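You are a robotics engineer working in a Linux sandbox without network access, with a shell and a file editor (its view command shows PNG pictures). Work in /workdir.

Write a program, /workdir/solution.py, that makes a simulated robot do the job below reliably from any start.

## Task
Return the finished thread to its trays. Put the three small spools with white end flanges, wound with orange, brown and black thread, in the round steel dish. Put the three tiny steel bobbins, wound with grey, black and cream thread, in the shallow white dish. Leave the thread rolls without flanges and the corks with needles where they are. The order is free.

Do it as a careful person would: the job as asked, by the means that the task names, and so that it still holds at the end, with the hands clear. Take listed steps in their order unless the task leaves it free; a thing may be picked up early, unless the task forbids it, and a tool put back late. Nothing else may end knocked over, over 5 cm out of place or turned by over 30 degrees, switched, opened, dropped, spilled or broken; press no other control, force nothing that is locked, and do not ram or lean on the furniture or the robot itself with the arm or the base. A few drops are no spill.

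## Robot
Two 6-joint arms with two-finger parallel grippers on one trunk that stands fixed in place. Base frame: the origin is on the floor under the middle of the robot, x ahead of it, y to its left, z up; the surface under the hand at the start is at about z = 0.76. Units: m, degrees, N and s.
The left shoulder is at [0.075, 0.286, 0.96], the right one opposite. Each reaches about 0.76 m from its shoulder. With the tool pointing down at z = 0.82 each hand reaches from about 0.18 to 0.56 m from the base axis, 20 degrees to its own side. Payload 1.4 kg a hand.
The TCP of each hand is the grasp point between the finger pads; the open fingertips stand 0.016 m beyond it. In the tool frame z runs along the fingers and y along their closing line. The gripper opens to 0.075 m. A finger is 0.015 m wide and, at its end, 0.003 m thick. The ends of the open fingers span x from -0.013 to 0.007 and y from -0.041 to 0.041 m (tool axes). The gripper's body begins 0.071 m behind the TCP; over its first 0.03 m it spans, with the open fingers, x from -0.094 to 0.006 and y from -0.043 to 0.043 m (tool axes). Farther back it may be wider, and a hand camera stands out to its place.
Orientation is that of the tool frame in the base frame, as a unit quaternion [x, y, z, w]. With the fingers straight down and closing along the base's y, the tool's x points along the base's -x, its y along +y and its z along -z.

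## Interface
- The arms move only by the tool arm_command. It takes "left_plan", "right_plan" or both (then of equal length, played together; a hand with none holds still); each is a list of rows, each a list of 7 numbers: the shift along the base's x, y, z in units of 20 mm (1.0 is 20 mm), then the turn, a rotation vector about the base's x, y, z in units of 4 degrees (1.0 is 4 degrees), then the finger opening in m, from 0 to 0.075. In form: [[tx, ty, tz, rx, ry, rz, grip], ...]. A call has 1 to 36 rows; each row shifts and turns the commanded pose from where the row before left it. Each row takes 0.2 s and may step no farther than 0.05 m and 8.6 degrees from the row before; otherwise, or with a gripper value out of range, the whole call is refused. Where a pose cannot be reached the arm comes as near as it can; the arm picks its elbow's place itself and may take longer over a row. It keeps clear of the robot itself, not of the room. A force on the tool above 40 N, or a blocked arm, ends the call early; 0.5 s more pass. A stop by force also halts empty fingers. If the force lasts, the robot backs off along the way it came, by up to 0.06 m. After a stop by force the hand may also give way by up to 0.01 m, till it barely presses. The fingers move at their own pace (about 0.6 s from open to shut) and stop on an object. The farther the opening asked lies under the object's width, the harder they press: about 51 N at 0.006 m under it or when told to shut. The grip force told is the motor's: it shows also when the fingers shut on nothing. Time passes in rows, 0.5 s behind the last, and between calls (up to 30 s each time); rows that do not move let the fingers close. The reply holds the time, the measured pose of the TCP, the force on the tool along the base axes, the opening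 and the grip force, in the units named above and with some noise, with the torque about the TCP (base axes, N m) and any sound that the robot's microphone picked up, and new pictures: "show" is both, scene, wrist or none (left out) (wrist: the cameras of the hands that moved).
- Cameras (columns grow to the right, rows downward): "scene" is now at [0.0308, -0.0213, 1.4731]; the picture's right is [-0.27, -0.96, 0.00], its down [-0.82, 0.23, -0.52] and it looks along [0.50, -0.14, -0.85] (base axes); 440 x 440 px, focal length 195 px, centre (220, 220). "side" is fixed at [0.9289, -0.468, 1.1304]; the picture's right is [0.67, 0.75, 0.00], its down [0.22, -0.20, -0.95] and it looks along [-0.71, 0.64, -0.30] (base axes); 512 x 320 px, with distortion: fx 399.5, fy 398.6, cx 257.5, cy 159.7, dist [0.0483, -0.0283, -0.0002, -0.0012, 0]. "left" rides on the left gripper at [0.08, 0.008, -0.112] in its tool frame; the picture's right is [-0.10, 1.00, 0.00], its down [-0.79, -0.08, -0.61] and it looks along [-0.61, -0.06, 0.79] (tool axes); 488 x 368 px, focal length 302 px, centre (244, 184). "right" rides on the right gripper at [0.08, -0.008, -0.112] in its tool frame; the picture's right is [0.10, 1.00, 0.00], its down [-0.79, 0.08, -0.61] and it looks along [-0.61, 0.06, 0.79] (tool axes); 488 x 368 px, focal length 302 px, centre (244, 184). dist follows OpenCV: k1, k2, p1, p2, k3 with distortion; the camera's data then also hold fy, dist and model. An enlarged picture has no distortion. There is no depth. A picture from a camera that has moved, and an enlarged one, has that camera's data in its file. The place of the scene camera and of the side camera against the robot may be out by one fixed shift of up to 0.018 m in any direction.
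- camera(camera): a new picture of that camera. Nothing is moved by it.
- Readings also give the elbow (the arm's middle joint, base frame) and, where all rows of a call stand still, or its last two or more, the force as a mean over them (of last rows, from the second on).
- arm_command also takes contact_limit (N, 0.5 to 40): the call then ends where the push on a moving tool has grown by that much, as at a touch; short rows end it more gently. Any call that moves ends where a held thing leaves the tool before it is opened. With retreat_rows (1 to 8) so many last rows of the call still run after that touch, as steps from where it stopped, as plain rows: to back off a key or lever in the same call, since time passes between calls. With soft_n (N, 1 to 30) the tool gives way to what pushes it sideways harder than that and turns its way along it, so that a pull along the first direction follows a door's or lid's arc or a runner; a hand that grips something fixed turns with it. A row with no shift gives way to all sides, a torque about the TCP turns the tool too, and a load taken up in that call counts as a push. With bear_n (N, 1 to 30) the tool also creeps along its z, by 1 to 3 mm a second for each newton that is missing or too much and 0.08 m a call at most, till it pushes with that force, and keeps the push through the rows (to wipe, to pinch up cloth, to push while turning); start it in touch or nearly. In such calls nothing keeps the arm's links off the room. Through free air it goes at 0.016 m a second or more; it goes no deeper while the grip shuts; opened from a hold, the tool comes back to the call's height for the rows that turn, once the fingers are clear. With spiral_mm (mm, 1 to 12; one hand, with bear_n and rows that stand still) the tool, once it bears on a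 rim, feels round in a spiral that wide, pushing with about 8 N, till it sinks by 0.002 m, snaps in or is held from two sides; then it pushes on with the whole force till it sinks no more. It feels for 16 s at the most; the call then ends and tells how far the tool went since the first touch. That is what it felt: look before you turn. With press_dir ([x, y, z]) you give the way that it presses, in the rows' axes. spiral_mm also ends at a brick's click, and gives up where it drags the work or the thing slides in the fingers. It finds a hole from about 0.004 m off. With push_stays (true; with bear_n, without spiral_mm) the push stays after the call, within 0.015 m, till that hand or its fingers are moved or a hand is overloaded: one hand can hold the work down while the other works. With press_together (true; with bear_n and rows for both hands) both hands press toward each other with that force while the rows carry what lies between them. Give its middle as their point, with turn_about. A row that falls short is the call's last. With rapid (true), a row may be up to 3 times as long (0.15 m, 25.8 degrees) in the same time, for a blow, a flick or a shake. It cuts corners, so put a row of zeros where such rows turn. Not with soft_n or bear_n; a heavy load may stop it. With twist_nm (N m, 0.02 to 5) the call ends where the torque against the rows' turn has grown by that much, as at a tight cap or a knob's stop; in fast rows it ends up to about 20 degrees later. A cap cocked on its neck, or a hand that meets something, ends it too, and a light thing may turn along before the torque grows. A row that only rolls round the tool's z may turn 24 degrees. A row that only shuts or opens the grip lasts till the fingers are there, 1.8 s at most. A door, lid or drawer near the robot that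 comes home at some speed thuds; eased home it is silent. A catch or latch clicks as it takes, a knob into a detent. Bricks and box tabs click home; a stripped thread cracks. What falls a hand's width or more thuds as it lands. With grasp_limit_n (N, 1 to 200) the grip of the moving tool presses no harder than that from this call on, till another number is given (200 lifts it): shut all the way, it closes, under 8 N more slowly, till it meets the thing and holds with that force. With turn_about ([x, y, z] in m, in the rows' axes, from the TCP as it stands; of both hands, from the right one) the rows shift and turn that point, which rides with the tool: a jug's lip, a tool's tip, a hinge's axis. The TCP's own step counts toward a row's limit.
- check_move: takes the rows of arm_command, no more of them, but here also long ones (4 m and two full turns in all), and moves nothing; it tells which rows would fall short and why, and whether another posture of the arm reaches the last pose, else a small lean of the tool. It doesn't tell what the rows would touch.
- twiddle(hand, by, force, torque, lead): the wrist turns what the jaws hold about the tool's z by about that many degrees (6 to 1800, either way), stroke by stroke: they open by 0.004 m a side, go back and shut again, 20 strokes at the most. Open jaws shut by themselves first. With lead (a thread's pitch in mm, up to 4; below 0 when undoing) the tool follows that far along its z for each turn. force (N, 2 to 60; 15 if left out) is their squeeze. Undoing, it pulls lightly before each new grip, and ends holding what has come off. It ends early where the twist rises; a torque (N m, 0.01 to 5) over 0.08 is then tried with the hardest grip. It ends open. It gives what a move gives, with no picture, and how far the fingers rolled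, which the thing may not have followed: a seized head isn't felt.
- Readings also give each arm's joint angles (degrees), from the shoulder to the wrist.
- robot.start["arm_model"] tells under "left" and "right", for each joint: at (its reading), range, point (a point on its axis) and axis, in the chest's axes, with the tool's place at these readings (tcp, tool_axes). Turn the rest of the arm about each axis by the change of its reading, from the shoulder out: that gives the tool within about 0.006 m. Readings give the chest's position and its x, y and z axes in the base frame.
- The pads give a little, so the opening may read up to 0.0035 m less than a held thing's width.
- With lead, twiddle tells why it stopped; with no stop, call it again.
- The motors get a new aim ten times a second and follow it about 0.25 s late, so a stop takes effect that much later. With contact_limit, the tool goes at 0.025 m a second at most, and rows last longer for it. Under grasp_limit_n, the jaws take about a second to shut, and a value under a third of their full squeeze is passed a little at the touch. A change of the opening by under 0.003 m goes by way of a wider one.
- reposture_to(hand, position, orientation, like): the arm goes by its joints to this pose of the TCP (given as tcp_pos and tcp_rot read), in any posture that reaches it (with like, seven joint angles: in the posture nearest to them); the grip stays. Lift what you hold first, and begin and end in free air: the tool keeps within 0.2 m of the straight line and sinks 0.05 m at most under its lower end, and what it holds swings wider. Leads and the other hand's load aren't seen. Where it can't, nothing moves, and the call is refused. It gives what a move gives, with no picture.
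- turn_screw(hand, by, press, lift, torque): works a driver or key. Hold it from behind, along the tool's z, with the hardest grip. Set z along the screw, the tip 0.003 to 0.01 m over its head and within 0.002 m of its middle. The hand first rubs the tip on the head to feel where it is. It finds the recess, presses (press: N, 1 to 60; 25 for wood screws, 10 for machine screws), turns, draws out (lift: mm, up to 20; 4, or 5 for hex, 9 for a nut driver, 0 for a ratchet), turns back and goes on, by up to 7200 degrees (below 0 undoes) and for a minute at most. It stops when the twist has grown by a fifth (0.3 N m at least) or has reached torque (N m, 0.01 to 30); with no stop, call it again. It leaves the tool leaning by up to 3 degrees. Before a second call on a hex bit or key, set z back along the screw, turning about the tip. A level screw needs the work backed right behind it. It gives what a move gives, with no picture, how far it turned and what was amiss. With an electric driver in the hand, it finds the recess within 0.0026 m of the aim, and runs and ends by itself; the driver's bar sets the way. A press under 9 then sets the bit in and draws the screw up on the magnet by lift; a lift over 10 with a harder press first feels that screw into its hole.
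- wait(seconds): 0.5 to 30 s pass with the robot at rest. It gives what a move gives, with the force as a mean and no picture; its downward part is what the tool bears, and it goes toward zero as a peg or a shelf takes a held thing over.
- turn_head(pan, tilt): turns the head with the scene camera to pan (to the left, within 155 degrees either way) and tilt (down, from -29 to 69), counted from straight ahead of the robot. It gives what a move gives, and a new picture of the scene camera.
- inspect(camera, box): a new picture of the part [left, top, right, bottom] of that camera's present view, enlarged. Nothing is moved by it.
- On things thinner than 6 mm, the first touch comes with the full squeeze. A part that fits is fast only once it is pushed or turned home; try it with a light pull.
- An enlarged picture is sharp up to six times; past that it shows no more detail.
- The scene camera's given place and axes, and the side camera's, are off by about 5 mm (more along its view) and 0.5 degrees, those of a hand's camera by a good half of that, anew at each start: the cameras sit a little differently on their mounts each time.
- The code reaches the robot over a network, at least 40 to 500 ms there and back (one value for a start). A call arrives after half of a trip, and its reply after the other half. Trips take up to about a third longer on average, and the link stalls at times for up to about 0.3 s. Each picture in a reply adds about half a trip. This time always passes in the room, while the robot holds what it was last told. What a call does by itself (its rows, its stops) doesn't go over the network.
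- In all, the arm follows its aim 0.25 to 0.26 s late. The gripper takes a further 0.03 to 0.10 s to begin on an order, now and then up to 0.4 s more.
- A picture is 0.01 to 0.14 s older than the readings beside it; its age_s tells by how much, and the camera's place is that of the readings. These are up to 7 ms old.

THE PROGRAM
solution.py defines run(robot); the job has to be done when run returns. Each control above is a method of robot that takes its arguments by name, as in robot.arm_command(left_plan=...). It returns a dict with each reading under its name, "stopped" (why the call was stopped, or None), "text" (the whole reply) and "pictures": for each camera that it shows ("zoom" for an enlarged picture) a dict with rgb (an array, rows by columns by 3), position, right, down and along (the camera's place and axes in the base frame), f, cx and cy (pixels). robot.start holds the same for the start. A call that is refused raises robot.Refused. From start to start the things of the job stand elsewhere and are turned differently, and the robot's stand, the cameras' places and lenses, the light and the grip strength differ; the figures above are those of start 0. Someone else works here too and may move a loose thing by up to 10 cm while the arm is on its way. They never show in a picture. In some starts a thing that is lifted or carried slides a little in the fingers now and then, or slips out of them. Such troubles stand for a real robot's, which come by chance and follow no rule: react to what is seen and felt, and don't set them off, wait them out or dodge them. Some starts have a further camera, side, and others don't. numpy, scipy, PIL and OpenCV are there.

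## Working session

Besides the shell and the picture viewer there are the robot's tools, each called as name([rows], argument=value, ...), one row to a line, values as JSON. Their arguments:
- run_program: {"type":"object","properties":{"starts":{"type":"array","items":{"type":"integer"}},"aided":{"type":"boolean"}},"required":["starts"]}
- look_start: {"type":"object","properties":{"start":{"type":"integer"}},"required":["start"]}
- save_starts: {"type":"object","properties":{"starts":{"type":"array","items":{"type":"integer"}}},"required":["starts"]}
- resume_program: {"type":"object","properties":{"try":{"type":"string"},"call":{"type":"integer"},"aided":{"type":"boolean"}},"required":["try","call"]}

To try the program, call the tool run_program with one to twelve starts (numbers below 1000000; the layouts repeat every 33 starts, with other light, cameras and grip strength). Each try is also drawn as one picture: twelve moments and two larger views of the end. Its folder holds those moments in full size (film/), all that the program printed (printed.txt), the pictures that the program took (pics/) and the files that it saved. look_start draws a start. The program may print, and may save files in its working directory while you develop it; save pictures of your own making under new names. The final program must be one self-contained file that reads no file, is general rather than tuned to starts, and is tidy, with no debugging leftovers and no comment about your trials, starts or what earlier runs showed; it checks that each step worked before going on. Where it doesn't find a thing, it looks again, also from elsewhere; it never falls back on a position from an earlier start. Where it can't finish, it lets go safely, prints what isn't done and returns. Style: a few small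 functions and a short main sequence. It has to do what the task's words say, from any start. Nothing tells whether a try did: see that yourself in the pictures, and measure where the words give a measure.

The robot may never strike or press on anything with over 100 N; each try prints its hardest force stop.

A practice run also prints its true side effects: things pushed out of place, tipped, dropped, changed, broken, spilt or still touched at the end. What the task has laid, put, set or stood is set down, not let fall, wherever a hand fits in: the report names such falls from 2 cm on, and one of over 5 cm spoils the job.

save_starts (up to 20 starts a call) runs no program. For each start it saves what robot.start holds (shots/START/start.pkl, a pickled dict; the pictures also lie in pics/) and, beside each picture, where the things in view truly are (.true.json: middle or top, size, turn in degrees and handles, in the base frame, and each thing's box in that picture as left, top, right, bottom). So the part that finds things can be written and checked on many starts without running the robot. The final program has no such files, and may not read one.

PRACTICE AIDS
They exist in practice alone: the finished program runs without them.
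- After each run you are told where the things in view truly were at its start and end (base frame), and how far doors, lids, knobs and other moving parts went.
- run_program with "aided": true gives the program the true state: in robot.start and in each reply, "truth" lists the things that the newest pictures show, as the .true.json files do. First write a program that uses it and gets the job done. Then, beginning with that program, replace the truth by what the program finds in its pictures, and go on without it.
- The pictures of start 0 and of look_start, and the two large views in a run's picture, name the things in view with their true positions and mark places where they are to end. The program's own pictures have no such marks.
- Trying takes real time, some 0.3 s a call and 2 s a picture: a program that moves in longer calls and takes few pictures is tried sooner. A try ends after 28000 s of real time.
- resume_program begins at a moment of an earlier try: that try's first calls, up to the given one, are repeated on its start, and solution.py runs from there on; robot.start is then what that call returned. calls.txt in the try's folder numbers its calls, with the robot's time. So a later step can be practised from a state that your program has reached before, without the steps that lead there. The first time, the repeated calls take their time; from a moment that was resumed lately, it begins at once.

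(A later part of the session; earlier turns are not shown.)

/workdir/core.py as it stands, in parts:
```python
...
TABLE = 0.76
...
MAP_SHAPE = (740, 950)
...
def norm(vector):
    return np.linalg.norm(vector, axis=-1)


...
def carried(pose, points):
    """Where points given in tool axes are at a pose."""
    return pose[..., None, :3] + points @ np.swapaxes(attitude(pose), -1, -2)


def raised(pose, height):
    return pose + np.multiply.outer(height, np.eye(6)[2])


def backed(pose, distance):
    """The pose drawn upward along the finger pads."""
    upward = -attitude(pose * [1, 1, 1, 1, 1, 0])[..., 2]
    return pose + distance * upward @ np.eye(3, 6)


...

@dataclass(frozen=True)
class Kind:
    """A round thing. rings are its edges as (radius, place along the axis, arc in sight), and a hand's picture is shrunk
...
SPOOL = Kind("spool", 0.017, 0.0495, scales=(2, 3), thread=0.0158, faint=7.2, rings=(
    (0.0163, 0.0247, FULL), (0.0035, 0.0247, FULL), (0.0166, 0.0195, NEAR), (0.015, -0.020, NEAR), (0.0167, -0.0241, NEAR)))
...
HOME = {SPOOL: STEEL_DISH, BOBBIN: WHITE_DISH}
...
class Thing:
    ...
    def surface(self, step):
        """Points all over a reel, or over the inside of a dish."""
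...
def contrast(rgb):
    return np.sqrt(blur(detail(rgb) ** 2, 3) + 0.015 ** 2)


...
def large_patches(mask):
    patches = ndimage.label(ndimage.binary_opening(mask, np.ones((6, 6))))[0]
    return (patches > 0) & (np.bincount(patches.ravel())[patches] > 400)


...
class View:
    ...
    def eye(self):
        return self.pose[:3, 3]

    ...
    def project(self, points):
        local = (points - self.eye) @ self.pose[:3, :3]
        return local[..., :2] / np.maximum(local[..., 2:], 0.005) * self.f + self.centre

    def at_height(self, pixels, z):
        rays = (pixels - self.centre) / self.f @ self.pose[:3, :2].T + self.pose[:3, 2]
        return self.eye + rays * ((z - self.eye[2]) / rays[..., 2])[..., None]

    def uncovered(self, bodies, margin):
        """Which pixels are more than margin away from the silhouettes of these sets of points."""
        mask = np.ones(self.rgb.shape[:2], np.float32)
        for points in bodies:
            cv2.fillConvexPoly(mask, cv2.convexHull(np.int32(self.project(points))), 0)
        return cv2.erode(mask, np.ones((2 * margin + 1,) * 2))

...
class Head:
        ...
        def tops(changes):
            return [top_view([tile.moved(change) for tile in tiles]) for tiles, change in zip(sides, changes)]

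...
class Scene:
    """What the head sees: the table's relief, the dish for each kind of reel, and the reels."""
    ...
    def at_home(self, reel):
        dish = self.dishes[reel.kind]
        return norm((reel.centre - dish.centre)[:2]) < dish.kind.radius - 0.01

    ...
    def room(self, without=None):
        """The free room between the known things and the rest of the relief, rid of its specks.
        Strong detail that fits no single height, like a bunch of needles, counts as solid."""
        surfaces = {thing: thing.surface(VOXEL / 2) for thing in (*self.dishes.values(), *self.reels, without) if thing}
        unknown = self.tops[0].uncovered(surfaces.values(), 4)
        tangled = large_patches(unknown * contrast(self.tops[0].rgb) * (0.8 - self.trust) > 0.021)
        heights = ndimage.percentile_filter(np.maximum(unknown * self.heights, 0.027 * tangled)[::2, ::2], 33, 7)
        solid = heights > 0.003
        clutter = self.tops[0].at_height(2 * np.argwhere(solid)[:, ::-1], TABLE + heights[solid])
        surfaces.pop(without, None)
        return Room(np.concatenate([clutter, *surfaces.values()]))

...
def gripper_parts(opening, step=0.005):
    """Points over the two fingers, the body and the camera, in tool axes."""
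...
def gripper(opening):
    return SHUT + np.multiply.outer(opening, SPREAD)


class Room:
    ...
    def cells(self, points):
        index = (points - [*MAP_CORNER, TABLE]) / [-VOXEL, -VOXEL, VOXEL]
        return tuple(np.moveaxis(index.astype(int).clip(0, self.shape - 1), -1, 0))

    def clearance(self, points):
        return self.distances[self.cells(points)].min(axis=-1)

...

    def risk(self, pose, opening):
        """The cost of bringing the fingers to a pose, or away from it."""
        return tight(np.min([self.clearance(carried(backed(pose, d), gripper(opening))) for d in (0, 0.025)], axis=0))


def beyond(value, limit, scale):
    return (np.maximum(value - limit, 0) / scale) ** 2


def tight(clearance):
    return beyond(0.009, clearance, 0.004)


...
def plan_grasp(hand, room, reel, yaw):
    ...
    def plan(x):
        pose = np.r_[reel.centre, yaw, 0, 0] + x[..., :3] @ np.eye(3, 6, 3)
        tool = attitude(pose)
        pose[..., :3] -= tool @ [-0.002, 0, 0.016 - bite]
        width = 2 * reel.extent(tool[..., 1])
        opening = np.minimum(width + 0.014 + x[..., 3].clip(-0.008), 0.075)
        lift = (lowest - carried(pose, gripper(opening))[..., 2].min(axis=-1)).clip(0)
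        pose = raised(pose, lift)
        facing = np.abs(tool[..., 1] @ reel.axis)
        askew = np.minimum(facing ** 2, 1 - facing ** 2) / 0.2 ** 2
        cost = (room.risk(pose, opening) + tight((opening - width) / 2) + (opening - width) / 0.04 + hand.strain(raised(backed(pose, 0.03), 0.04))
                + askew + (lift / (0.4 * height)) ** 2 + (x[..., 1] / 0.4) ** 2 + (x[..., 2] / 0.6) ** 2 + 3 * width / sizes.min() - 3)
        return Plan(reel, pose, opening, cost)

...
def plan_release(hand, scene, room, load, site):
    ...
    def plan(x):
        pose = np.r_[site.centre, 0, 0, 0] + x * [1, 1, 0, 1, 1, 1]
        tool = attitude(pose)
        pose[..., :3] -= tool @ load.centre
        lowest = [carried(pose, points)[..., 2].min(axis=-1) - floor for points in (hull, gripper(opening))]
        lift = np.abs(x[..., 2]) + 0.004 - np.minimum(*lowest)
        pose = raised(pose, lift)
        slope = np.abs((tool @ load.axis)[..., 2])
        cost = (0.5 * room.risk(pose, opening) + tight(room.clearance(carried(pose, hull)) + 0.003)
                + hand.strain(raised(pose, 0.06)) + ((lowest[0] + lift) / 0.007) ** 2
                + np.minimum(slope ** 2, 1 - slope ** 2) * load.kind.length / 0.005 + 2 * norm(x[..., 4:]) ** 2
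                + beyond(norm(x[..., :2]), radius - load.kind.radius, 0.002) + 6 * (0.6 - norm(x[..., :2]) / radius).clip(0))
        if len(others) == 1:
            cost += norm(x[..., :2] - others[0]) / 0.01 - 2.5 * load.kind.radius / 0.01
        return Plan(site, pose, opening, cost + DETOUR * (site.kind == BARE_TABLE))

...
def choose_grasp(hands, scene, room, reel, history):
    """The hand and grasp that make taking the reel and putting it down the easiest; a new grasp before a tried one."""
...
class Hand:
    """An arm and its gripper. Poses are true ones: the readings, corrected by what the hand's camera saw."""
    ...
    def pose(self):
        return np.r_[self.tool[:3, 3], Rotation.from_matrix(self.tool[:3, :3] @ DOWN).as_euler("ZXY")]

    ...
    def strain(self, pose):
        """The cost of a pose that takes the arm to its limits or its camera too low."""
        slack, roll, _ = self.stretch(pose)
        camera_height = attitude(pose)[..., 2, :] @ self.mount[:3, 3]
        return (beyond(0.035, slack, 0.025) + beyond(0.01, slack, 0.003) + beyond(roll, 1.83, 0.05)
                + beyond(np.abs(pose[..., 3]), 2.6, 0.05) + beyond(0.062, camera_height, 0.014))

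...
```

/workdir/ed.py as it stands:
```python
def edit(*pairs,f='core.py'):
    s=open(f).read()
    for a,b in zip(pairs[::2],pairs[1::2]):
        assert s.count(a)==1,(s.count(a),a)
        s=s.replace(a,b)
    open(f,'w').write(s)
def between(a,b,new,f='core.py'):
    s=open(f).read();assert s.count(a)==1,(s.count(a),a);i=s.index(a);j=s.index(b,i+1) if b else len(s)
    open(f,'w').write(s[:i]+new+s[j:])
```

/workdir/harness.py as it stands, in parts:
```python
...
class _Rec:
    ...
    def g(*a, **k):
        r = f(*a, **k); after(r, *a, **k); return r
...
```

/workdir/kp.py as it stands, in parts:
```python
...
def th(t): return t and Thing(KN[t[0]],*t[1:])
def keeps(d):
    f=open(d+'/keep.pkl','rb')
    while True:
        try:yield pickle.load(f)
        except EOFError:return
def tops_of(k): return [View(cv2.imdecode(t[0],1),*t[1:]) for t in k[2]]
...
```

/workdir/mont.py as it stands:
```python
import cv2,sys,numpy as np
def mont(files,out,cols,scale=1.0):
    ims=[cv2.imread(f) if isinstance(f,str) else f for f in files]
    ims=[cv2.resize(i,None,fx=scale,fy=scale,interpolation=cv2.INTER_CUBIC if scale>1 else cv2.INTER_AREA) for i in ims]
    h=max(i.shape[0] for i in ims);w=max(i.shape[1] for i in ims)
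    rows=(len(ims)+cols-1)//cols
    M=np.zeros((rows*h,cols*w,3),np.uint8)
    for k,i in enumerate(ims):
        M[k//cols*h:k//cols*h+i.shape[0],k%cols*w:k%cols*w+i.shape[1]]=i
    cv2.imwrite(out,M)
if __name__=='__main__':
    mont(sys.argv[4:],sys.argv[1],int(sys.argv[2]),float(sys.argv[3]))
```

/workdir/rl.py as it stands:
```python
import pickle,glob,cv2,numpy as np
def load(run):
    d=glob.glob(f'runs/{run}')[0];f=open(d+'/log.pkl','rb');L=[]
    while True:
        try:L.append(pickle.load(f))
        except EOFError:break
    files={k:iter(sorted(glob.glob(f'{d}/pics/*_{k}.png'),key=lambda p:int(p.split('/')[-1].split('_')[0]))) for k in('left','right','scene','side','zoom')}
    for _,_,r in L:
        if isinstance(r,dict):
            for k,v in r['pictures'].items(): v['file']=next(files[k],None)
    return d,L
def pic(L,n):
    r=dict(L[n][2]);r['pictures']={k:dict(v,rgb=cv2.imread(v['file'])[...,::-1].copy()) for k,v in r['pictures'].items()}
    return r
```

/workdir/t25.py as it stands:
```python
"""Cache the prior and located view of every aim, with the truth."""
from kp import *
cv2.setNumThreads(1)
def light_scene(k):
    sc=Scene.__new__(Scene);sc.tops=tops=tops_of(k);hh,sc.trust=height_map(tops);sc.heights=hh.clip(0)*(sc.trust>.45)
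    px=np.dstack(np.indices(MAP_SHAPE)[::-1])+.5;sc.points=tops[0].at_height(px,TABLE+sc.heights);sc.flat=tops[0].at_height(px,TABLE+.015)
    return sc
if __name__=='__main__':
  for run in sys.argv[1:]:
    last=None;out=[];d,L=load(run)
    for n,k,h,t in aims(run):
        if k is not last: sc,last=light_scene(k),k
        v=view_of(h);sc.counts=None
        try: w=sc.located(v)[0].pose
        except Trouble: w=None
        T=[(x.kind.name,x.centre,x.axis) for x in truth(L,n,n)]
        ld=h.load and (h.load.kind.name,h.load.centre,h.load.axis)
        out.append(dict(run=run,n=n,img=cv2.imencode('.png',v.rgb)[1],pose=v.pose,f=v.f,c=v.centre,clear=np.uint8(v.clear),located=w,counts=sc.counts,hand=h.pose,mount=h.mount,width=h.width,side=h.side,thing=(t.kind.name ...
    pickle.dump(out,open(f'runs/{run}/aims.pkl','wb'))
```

View /workdir/v/b.png

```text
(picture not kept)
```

```bash
cd /workdir && grep -n "large_patches\|delivered" core.py && python - <<'EOF'
import json,glob
for f in sorted(glob.glob('shots/25/**/*.true.json',recursive=True)):
    T=json.load(open(f));T=T if isinstance(T,list) else T.get('things',T)
    for t in T:
        if 'needle' in t['name'] and t['centre'][1]>-0.07: print(f[-22:],{k:v for k,v in t.items() if k!='box'})
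EOF
```

```text
213:def large_patches(mask):
434:    def survey(self, pan, tilt, delivered):
444:        return Scene(views, self.earliest.setdefault((pan, tilt), views[0]), delivered)
450:    def __init__(self, tops, earliest, delivered):
451:        self.tops, self.delivered = tops, delivered
478:        brought = list(filter(self.at_home, found))[:min(self.delivered[kind], COUNT - 1)]
510:        tangled = large_patches(unknown * contrast(self.tops[0].rgb) * (0.8 - self.trust) > 0.021)
731:            doubts = sum(rank + count >= COUNT for count in (scene.delivered[kind], scene.count(kind)))
957:    delivered = {kind: sum(plan.thing.kind == dish for plan in history) for kind, dish in HOME.items()}
958:    scenes, all_delivered = [], min(delivered.values()) >= COUNT
961:            scenes.append(scene := head.survey(*outlook, delivered))
962:            if any(hand.load for hand in hands) or promise(scene) > LIKELY or all_delivered and not scene.shortfall():
ics/000_left.true.json {'name': 'sewing needle', 'centre': [0.308, -0.054, 0.785], 'size': [0.008, 0.003, 0.049], 'yaw': 43.0, 'tilt': 90, 'foot_top_z': [0.781, 0.789]}
ics/000_left.true.json {'name': 'sewing needle', 'centre': [0.308, -0.048, 0.785], 'size': [0.011, 0.005, 0.05], 'yaw': 43.0, 'tilt': 90, 'foot_top_z': [0.779, 0.791]}
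ics/000_left.true.json {'name': 'sewing needle', 'centre': [0.303, -0.05, 0.779], 'size': [0.005, 0.007, 0.039], 'yaw': 46.0, 'tilt': 90, 'foot_top_z': [0.777, 0.782]}
ics/000_left.true.json {'name': 'sewing needle', 'centre': [0.307, -0.056, 0.775], 'size': [0.005, 0.007, 0.048], 'yaw': 42.0, 'tilt': 90, 'foot_top_z': [0.773, 0.778]}
ics/000_left.true.json {'name': 'sewing needle', 'centre': [0.309, -0.044, 0.777], 'size': [0.008, 0.005, 0.052], 'yaw': 43.0, 'tilt': 90, 'foot_top_z': [0.773, 0.781]}
ics/000_left.true.json {'name': 'plain needle cork', 'centre': [0.267, -0.05, 0.774], 'size': [0.028, 0.028, 0.046], 'yaw': 52.0, 'tilt': 90, 'foot_top_z': [0.76, 0.788]}
cs/000_right.true.json {'name': 'sewing needle', 'centre': [0.308, -0.054, 0.785], 'size': [0.008, 0.003, 0.049], 'yaw': 43.0, 'tilt': 90, 'foot_top_z': [0.781, 0.789]}
cs/000_right.true.json {'name': 'sewing needle', 'centre': [0.308, -0.048, 0.785], 'size': [0.011, 0.005, 0.05], 'yaw': 43.0, 'tilt': 90, 'foot_top_z': [0.779, 0.791]}
cs/000_right.true.json {'name': 'sewing needle', 'centre': [0.303, -0.05, 0.779], 'size': [0.005, 0.007, 0.039], 'yaw': 46.0, 'tilt': 90, 'foot_top_z': [0.777, 0.782]}
cs/000_right.true.json {'name': 'sewing needle', 'centre': [0.307, -0.056, 0.775], 'size': [0.005, 0.007, 0.048], 'yaw': 42.0, 'tilt': 90, 'foot_top_z': [0.773, 0.778]}
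cs/000_right.true.json {'name': 'sewing needle', 'centre': [0.309, -0.044, 0.777], 'size': [0.008, 0.005, 0.052], 'yaw': 43.0, 'tilt': 90, 'foot_top_z': [0.773, 0.781]}
cs/000_right.true.json {'name': 'plain needle cork', 'centre': [0.267, -0.05, 0.774], 'size': [0.028, 0.028, 0.046], 'yaw': 52.0, 'tilt': 90, 'foot_top_z': [0.76, 0.788]}
cs/000_scene.true.json {'name': 'sewing needle', 'centre': [0.308, -0.054, 0.785], 'size': [0.008, 0.003, 0.049], 'yaw': 43.0, 'tilt': 90, 'foot_top_z': [0.781, 0.789]}
cs/000_scene.true.json {'name': 'sewing needle', 'centre': [0.308, -0.048, 0.785], 'size': [0.011, 0.005, 0.05], 'yaw': 43.0, 'tilt': 90, 'foot_top_z': [0.779, 0.791]}
cs/000_scene.true.json {'name': 'sewing needle', 'centre': [0.303, -0.05, 0.779], 'size': [0.005, 0.007, 0.039], 'yaw': 46.0, 'tilt': 90, 'foot_top_z': [0.777, 0.782]}
cs/000_scene.true.json {'name': 'sewing needle', 'centre': [0.307, -0.056, 0.775], 'size': [0.005, 0.007, 0.048], 'yaw': 42.0, 'tilt': 90, 'foot_top_z': [0.773, 0.778]}
cs/000_scene.true.json {'name': 'sewing needle', 'centre': [0.309, -0.044, 0.777], 'size': [0.008, 0.005, 0.052], 'yaw': 43.0, 'tilt': 90, 'foot_top_z': [0.773, 0.781]}
cs/000_scene.true.json {'name': 'plain needle cork', 'centre': [0.267, -0.05, 0.774], 'size': [0.028, 0.028, 0.046], 'yaw': 52.0, 'tilt': 90, 'foot_top_z': [0.76, 0.788]}
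ics/000_side.true.json {'name': 'sewing needle', 'centre': [0.308, -0.054, 0.785], 'size': [0.008, 0.003, 0.049], 'yaw': 43.0, 'tilt': 90, 'foot_top_z': [0.781, 0.789]}
ics/000_side.true.json {'name': 'sewing needle', 'centre': [0.308, -0.048, 0.785], 'size': [0.011, 0.005, 0.05], 'yaw': 43.0, 'tilt': 90, 'foot_top_z': [0.779, 0.791]}
ics/000_side.true.json {'name': 'sewing needle', 'centre': [0.303, -0.05, 0.779], 'size': [0.005, 0.007, 0.039], 'yaw': 46.0, 'tilt': 90, 'foot_top_z': [0.777, 0.782]}
ics/000_side.true.json {'name': 'sewing needle', 'centre': [0.307, -0.056, 0.775], 'size': [0.005, 0.007, 0.048], 'yaw': 42.0, 'tilt': 90, 'foot_top_z': [0.773, 0.778]}
ics/000_side.true.json {'name': 'sewing needle', 'centre': [0.309, -0.044, 0.777], 'size': [0.008, 0.005, 0.052], 'yaw': 43.0, 'tilt': 90, 'foot_top_z': [0.773, 0.781]}
ics/000_side.true.json {'name': 'plain needle cork', 'centre': [0.267, -0.05, 0.774], 'size': [0.028, 0.028, 0.046], 'yaw': 52.0, 'tilt': 90, 'foot_top_z': [0.76, 0.788]}
```

```bash
cd /workdir && cat > t51.py <<'EOF'
"""Planned grasps against the true cork and needles."""
from t25 import *
from multiprocessing import Pool
from scipy.spatial import cKDTree
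class R: pass
def job(run):
    d,L=load(run);r=R();r.start=pic(L,0);hands=[Hand(r,h) for h in('left','right')]
    S=[k for k in keeps(d) if k[0]=='scene'];o=[];seen=set()
    c=np.r_[S[0][3][0][1][:2],0]
    cork=Thing(Kind('c',.014,.046),c+[-.088,-.18,.774],np.eye(3)[0]).surface(.002)
    nd=np.concatenate([np.linspace(c+[-.065,-.18+y*.5,.774+z*.5],c+[-.022,-.18+y,.774+z],20) for y,z in((-.006,.015),(.003,.017),(0,.008),(-.009,.002),(.009,.005))])
    nd2=np.mgrid[-.135:-.085:12j,-.255:-.225:8j,.77:.793:6j].reshape(3,-1).T+c
    tree=cKDTree(np.r_[cork,nd,nd2])
    for k in S:
        T=[th(x) for x in k[3]];sc=Scene.__new__(Scene);sc.dishes=dict(zip(HOME,T[:2]))
        out=[t for t in T[2:] if not sc.at_home(t)]
        if not out: continue
        reel=min(out,key=lambda t:(t.kind!=SPOOL,t.centre[0]))
        if reel.kind in seen: continue
        seen.add(reel.kind);sc=light_scene(k);sc.dishes=dict(zip(HOME,T[:2]));sc.reels=T[2:]
        room=sc.room(reel);h,g=choose_grasp(hands,sc,room,reel,[])
        cl=tree.query(carried(g.pose,np.concatenate(gripper_parts(g.opening,.002))))[0].min()
        o.append('%s %s %s op %.0f cost %.1f true clearance %.1f'%(reel.kind.name,h.side[0],np.degrees(g.pose[3:]).round(),g.opening*1e3,g.cost,cl*1e3))
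    return run+' '+' | '.join(o)
if __name__=='__main__':
    with Pool(2) as p: print('\n'.join(p.map(job,sys.argv[1:],1)))
EOF
time python t51.py $(ls runs | grep 018_) 017_start{7,11,12,13,16,22,27,31} 011_start{2,4,6,9,10}
```

```text
018_start17 spool r [83.  2.  7.] op 60 cost 4.0 true clearance 24.6 | bobbin r [105.  -0.  -0.] op 28 cost 0.4 true clearance 30.9
018_start18 spool r [ -7. -12.   0.] op 45 cost 2.5 true clearance 4.9 | bobbin r [60.  0. -1.] op 38 cost 3.1 true clearance 13.2
018_start21 spool l [-5. -9. -5.] op 51 cost 4.9 true clearance 1.7 | bobbin l [-49.   0. -23.] op 38 cost 4.6 true clearance 12.9
018_start24 spool l [-97.  -0. -10.] op 62 cost 3.2 true clearance 19.2 | bobbin l [-53.   0. -10.] op 38 cost 3.3 true clearance 28.2
018_start25 spool l [ -7. -15.   0.] op 49 cost 2.0 true clearance 2.2 | bobbin l [57. -0.  8.] op 38 cost 3.2 true clearance 10.7
018_start26 spool l [-96.  -1.  -9.] op 60 cost 3.9 true clearance 18.7 | bobbin l [-149.    0.    3.] op 38 cost 3.1 true clearance 20.5
018_start28 spool r [81.  2.  8.] op 64 cost 2.4 true clearance 24.9 | bobbin r [-80.  -0.   0.] op 38 cost 3.1 true clearance 21.9
018_start29 spool l [-97.  -0. -10.] op 56 cost 4.9 true clearance 19.9 | bobbin l [-103.    0.    0.] op 38 cost 3.1 true clearance 13.0
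018_start3 spool l [ -8. -11. -11.] op 48 cost 1.7 true clearance 3.1 | bobbin l [-92.   0.   1.] op 38 cost 3.1 true clearance 15.1
018_start32 spool r [82.  0. -1.] op 62 cost 3.5 true clearance 26.6 | bobbin l [64. -0.  4.] op 38 cost 3.1 true clearance 12.1
017_start7 spool l [ -6. -11.  -3.] op 45 cost 2.5 true clearance 4.4 | bobbin r [-85.   0.   1.] op 38 cost 3.1 true clearance 28.5
017_start11 spool l [ -6. -13. -10.] op 50 cost 1.7 true clearance 2.6 | bobbin r [-75.  -0.  -0.] op 28 cost 0.5 true clearance 57.1
017_start12 spool l [ -5. -15.  -1.] op 49 cost 1.8 true clearance 1.8 | bobbin r [43.  0. -0.] op 38 cost 3.1 true clearance 11.8
017_start13 spool l [ -6. -12.  -9.] op 46 cost 2.7 true clearance 3.9 | bobbin l [63. -2.  9.] op 37 cost 4.0 true clearance 2.3
017_start16 spool r [84. -0. -2.] op 59 cost 3.1 true clearance 27.5
017_start22 spool l [ -6. -13.  -3.] op 45 cost 2.7 true clearance 4.0
017_start27 spool l [-96.  -1. -21.] op 60 cost 3.3 true clearance 23.3 | bobbin r [-74.  -0.   1.] op 29 cost 0.5 true clearance 57.6
017_start31 spool l [ -7. -14.  -7.] op 47 cost 1.8 true clearance 3.9 | bobbin r [-75.  -0.  -2.] op 27 cost 0.5 true clearance 56.1
011_start2 spool r [ -6. -13.  -1.] op 50 cost 2.7 true clearance 2.4 | bobbin r [-57.  -0.   0.] op 38 cost 3.1 true clearance 7.7
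011_start4 spool l [ -6. -13.  -0.] op 48 cost 2.3 true clearance 3.1 | bobbin r [ 8.  0. -0.] op 38 cost 3.1 true clearance 17.6
011_start6 spool l [-97.  -0. -11.] op 60 cost 3.0 true clearance 19.7 | bobbin l [-11.   0.  -1.] op 38 cost 3.1 true clearance 22.0
011_start9 spool l [ -7. -13.   0.] op 48 cost 2.3 true clearance 2.9 | bobbin l [-37.  -0. -18.] op 38 cost 4.0 true clearance 21.4
011_start10 spool l [ -8. -13.  -3.] op 51 cost 1.6 true clearance 3.0 | bobbin l [-74.   3. -27.] op 29 cost 2.0 true clearance 39.8
real	2m13.868s
user	4m15.320s
sys	0m1.624s
```

```bash
cd /workdir && cat > t52.py <<'EOF'
"""How far the neighbours moved between the first survey and later ones."""
from kp import *
for run in sys.argv[1:]:
    S=[k for k in keeps('runs/'+run) if k[0]=='scene'];c=np.r_[S[0][3][0][1][:2],0];t0=tops_of(S[0])[0];o=[]
    ts=[t for t in (tops_of(k)[0] for k in S[1:]) if norm(t.eye-t0.eye)<.003]
    for name,p,size in(('cork',[-.088,-.18,.775],(46,74)),('roll',[-.155,-.135,.78],(50,40)),('cork2',[-.16,-.241,.775],(40,40)),('pack',[.14,-.16,.79],(80,60))):
        q=tuple(map(float,t0.project(c+p)));a=cv2.getRectSubPix(t0.rgb,size,q);m=[]
        for t in ts:
            s=cv2.matchTemplate(cv2.getRectSubPix(t.rgb,(size[0]+200,size[1]+60),q),a,cv2.TM_CCOEFF_NORMED);m.append(round(norm(np.subtract(cv2.minMaxLoc(s)[3],(100,30)))*.8))
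        if max(m)>1:o.append((name,m))
    print(run,o)
EOF
python t52.py $(ls runs | grep "018_\|017_\|011_")
```

```text
011_start10 []
011_start11 [('cork', [0, 0, 0, 11, 11, 11, 11, 11, 11, 11, 11, 11, 11, 11, 11, 11])]
011_start12 []
011_start13 []
011_start2 []
011_start27 []
011_start3 []
011_start4 []
011_start5 []
011_start6 []
011_start7 []
011_start9 [('cork', [3, 3, 3, 2, 3, 3, 3, 3])]
017_start11 []
017_start12 []
017_start13 []
017_start16 []
017_start21 [('pack', [1, 0, 0, 0, 22, 22])]
017_start22 []
017_start27 []
017_start3 [('cork', [0, 0, 0, 14, 14, 14, 14, 14, 14, 14, 14, 14, 14])]
017_start31 []
017_start7 []
018_start17 []
018_start18 []
018_start21 []
018_start24 []
018_start25 []
018_start26 []
018_start28 []
018_start29 []
018_start3 [('cork', [0, 0, 0, 62, 62, 62])]
018_start32 []
```

```bash
cd /workdir && cat > e23.py <<'EOF'
from ed import *
between('    def risk(self, pose, opening):','def beyond(','''    def leeway(self, pose, opening):
        """The gripper's clearance at a pose and on the last of its way there."""
        return np.min([self.clearance(carried(backed(pose, d), gripper(opening))) for d in (0, 0.025)], axis=0)


''')
edit('''        cost = (room.risk(pose, opening) + tight((opening - width) / 2) + (opening - width) / 0.04 + hand.strain(raised(backed(pose, 0.03), 0.04))
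                + askew + (lift''','''        cost = (1.5 * tight(room.leeway(pose, opening) - 0.002) + 0.7 * tight((opening - width) / 2) + (opening - width) / 0.05
                + hand.strain(raised(backed(pose, 0.03), 0.04)) + askew + (lift''',
'0.5 * room.risk(pose, opening)','0.5 * tight(room.leeway(pose, opening))')
edit("        if reel.kind in seen: continue\n","        if tuple((reel.centre*100).round()) in seen: continue\n","seen.add(reel.kind)","seen.add(tuple((reel.centre*100).round()))",
"'%s %s %s op %.0f cost %.1f true clearance %.1f'%(reel.kind.name,h.side[0],np.degrees(g.pose[3:]).round(),","'%s%s%s o%.0f c%.1f t%.0f'%(reel.kind.name[0].upper(),h.side[0],np.degrees(g.pose[3:]).astype(int).tolist(),",f='t51.py')
EOF
python e23.py; time python t51.py 018_start{3,18,21,25} 017_start{7,11,12,13,16,22,27,31} 011_start4
```

```text
018_start3 Sl[-8, -16, -1] o43 c2.4 t5 | Sl[-6, 0, 0] o51 c0.4 t18 | Sr[-4, 15, -2] o65 c2.8 t80 | Bl[-66, 0, 0] o38 c3.0 t12 | Bl[-75, 0, -11] o25 c0.6 t53 | Bl[-85, 0, -18] o28 c0.7 t69
018_start18 Sr[-6, -11, 0] o41 c3.4 t7 | Sr[-6, 25, -12] o56 c5.2 t9 | Sr[-4, -5, -6] o51 c0.5 t82 | Br[28, 0, 0] o38 c3.0 t16 | Br[104, 0, 1] o27 c0.4 t29 | Br[-87, 0, 0] o28 c0.4 t80
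018_start21 Sr[76, 12, -9] o64 c7.3 t21 | Sl[-5, -1, -16] o52 c0.6 t16 | Sl[-3, -2, -27] o52 c1.2 t53 | Bl[-51, 0, -22] o39 c4.6 t13 | Br[-82, 0, 1] o30 c2.8 t55 | Br[-86, 0, 10] o28 c0.5 t86
018_start25 Sl[-6, -20, 0] o48 c2.7 t4 | Sr[-12, 5, -4] o66 c1.5 t10 | Sl[-3, -2, -9] o51 c0.5 t81 | Bl[55, -1, 3] o39 c3.2 t12 | Bl[-73, 0, -22] o26 c0.9 t46 | Br[92, 0, 1] o28 c0.4 t64
017_start7 Sl[-11, -20, 2] o56 c3.6 t3 | Sr[-6, -1, -1] o51 c0.4 t20 | Sr[-3, 1, -14] o51 c0.6 t77 | Br[91, 0, 9] o39 c3.2 t10 | Br[-74, -3, -26] o29 c2.1 t44 | Br[-86, 0, -1] o28 c0.4 t81
017_start11 Sl[-6, -17, 0] o45 c2.2 t5 | Sl[-6, -2, -15] o48 c0.7 t18 | Sl[-3, -1, -27] o51 c1.1 t54 | Sr[-19, 8, -18] o65 c3.4 t98 | Br[-74, 0, -2] o26 c0.8 t57 | Br[-86, 0, 11] o29 c0.5 t86
017_start12 Sl[-5, -18, 0] o45 c2.5 t4 | Sr[-5, 1, -10] o51 c0.4 t18 | Sr[-3, 2, -24] o50 c1.0 t56 | Br[-20, 0, 0] o38 c3.0 t20 | Br[105, 0, 1] o26 c0.4 t30 | Br[-85, 0, 8] o28 c0.5 t88
017_start13 Sl[-10, -23, 2] o56 c4.1 t6 | Sl[-5, 0, -9] o51 c0.5 t18 | Sl[-3, -1, -20] o50 c0.8 t66 | Bl[61, -2, 7] o34 c4.1 t4 | Bl[-74, 0, -28] o26 c1.7 t41 | Br[-87, 0, 4] o28 c0.4 t84
017_start16 Sr[83, 3, -1] o58 c4.3 t27
017_start22 Sl[-7, -27, 0] o50 c4.1 t8 | Sl[-6, -1, -17] o51 c0.6 t16 | Sl[-3, -1, -29] o52 c1.3 t51
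017_start27 Sl[-95, -1, -21] o56 c3.9 t23 | Br[-74, 0, -1] o28 c0.4 t57
017_start31 Sl[-7, -18, -3] o43 c2.7 t6 | Sl[-6, -1, -16] o51 c0.6 t16 | Sl[-4, -2, -28] o50 c1.2 t53 | Br[-74, 0, -2] o27 c0.8 t56 | Br[-85, 0, 10] o28 c0.5 t85 | Bl[-43, 0, -21] o37 c4.4 t8
011_start4 Sl[-6, -16, 0] o44 c3.3 t5 | Sl[-5, -8, -9] o48 c0.9 t21 | Sr[-2, 2, -13] o51 c0.5 t79 | Br[-7, 0, 0] o38 c3.0 t15 | Br[-81, 0, 1] o28 c1.8 t56 | Br[93, 0, 3] o28 c0.4 t64
real	3m18.133s
user	6m27.910s
sys	0m1.493s
```

```bash
cd /workdir && cat > t53.py <<'EOF'
from t25 import *
from multiprocessing import Pool
def job(a):
    run,i=a.split(':');S=[k for k in keeps('runs/'+run) if k[0]=='scene'];k=S[min(int(i),len(S)-1)]
    sc=light_scene(k);t=sc.tops[0];c=S[0][3][0][1]+[0,-.16,0];T=[th(x) for x in k[3]];sc.dishes=dict(zip(HOME,T[:2]));sc.reels=T[2:]
    p=t.project(np.r_[c[:2],TABLE]).astype(int);sl=np.s_[p[1]-170:p[1]+170,p[0]-125:p[0]+125];o=[]
    g=t.at_height(np.dstack(np.indices(MAP_SHAPE)[::-1])+.5,TABLE+.017)
    for v in (0,1):
        if v: 
            unknown = t.uncovered([x.surface(.001) for x in T], 4)
            sc.heights=sc.heights*large_patches(unknown*(sc.trust>.5)*sc.heights>.003)
        room=sc.room();rel=room.relief[room.cells(g)[:2]]
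        im=np.where((rel>0)[...,None],cv2.applyColorMap(np.uint8(np.clip(rel/.05*255,0,255)),cv2.COLORMAP_TURBO)//2+t.rgb[...,::-1]//2,t.rgb[...,::-1])
        im=im[sl].copy();cv2.putText(im,a[4:],(4,20),0,.5,(0,255,255),1);o.append(im)
    return np.hstack(o)
if __name__=='__main__':
    with Pool(2) as p: rows=p.map(job,sys.argv[1:])
    cv2.imwrite('v/b.png',np.vstack([np.hstack(rows[i:i+3]) for i in range(0,len(rows),3)]))
EOF
python t53.py 018_start18:1 018_start3:2 017_start7:0 017_start13:0 017_start22:0 018_start21:0 018_start25:1 017_start13:3 018_start21:4
```

```text
(no output)
```

View /workdir/v/b.png

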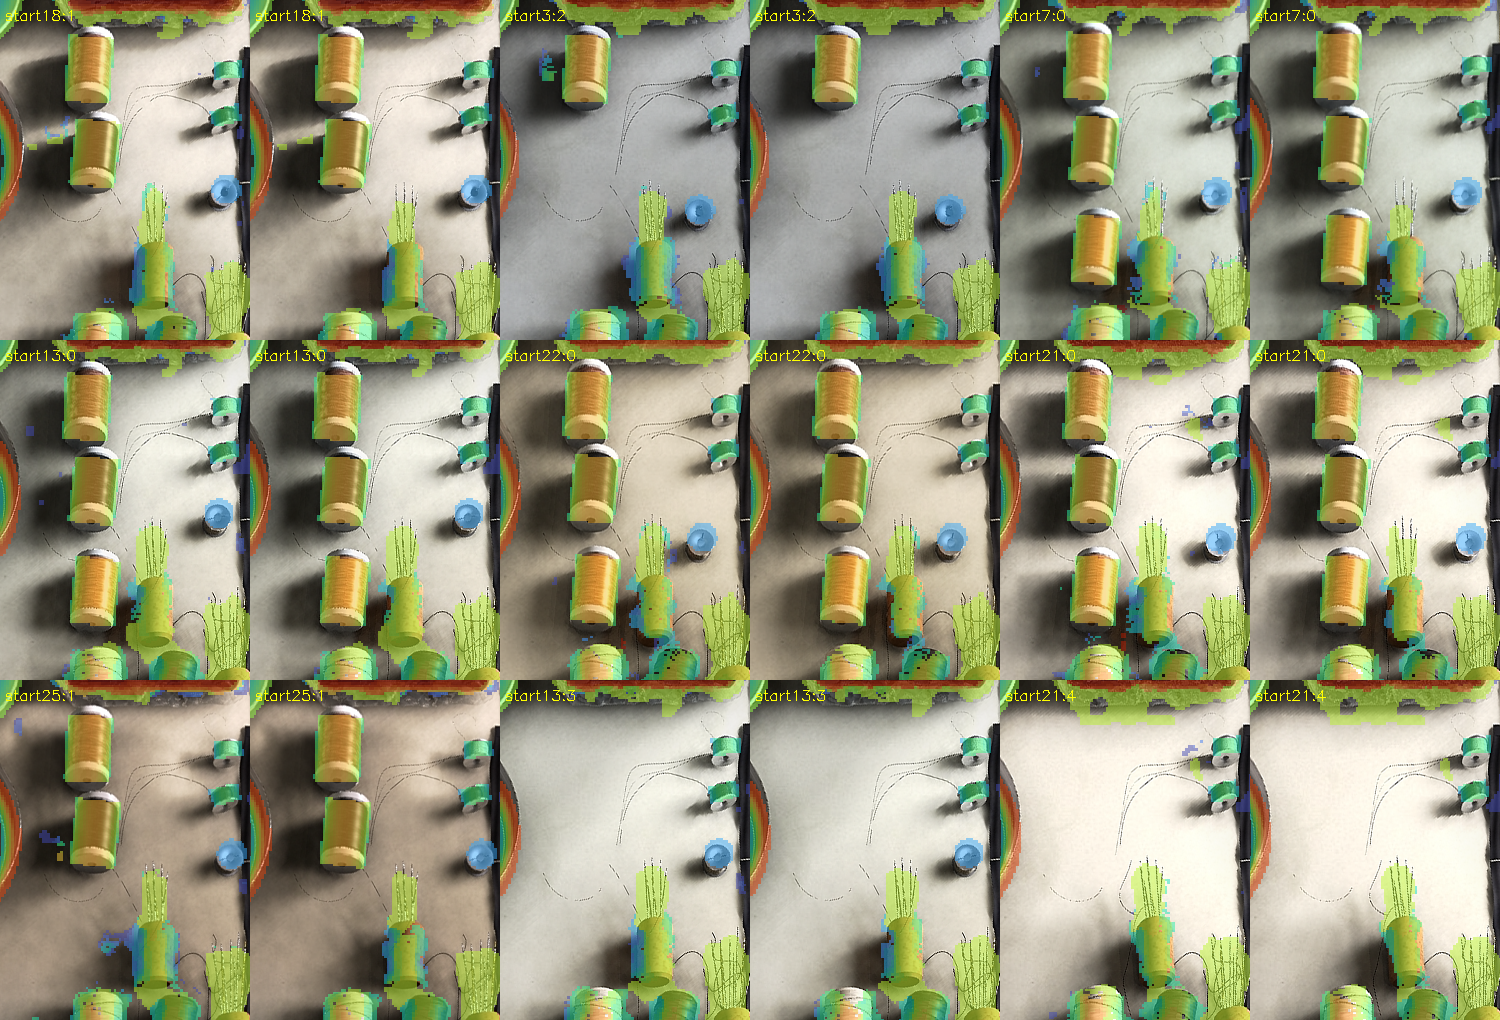

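```bash
cd /workdir && cat > e24.py <<'EOF'
from ed import *
between('def large_patches(mask):','@dataclass\nclass View:','')
between('        unknown = self.tops[0].uncovered(surfaces.values(), 4)','        clutter = ','''        tangled = contrast(self.tops[0].rgb) * (0.8 - self.trust) > 0.022
        heights = np.maximum(self.heights, 0.029 * tangled) * self.tops[0].uncovered(surfaces.values(), 4)
        heights = ndimage.percentile_filter(heights[::2, ::2], 33, 7)
        patches = ndimage.label(heights > 0.003)[0]
        solid = (patches > 0) & (np.bincount(patches.ravel())[patches] > 50)
''')
edit('2 * np.argwhere(solid)[:, ::-1], TABLE','2 * np.argwhere(solid)[:, ::-1] + 0.5, TABLE')
EOF
python e24.py; python t51.py 018_start3 017_start13; cat core.py harness.py > solution.py; cp core.py core_v13.py
```

```text
018_start3 Sl[-9, -22, 7] o46 c3.4 t6 | Sl[-6, 0, 0] o51 c0.4 t18 | Sl[-7, 12, -9] o70 c2.9 t74 | Bl[-87, 0, 0] o38 c3.0 t17 | Bl[-75, 0, -11] o25 c0.6 t53 | Bl[-85, 0, -19] o28 c0.7 t68
017_start13 Sr[79, 3, 0] o61 c3.3 t24 | Sl[-5, -1, -8] o51 c0.4 t18 | Sl[-3, -1, -20] o51 c0.8 t66 | Bl[-50, 0, -19] o37 c4.1 t24 | Bl[-74, 0, -28] o26 c1.7 t41 | Br[-87, 0, 4] o28 c0.4 t84
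```

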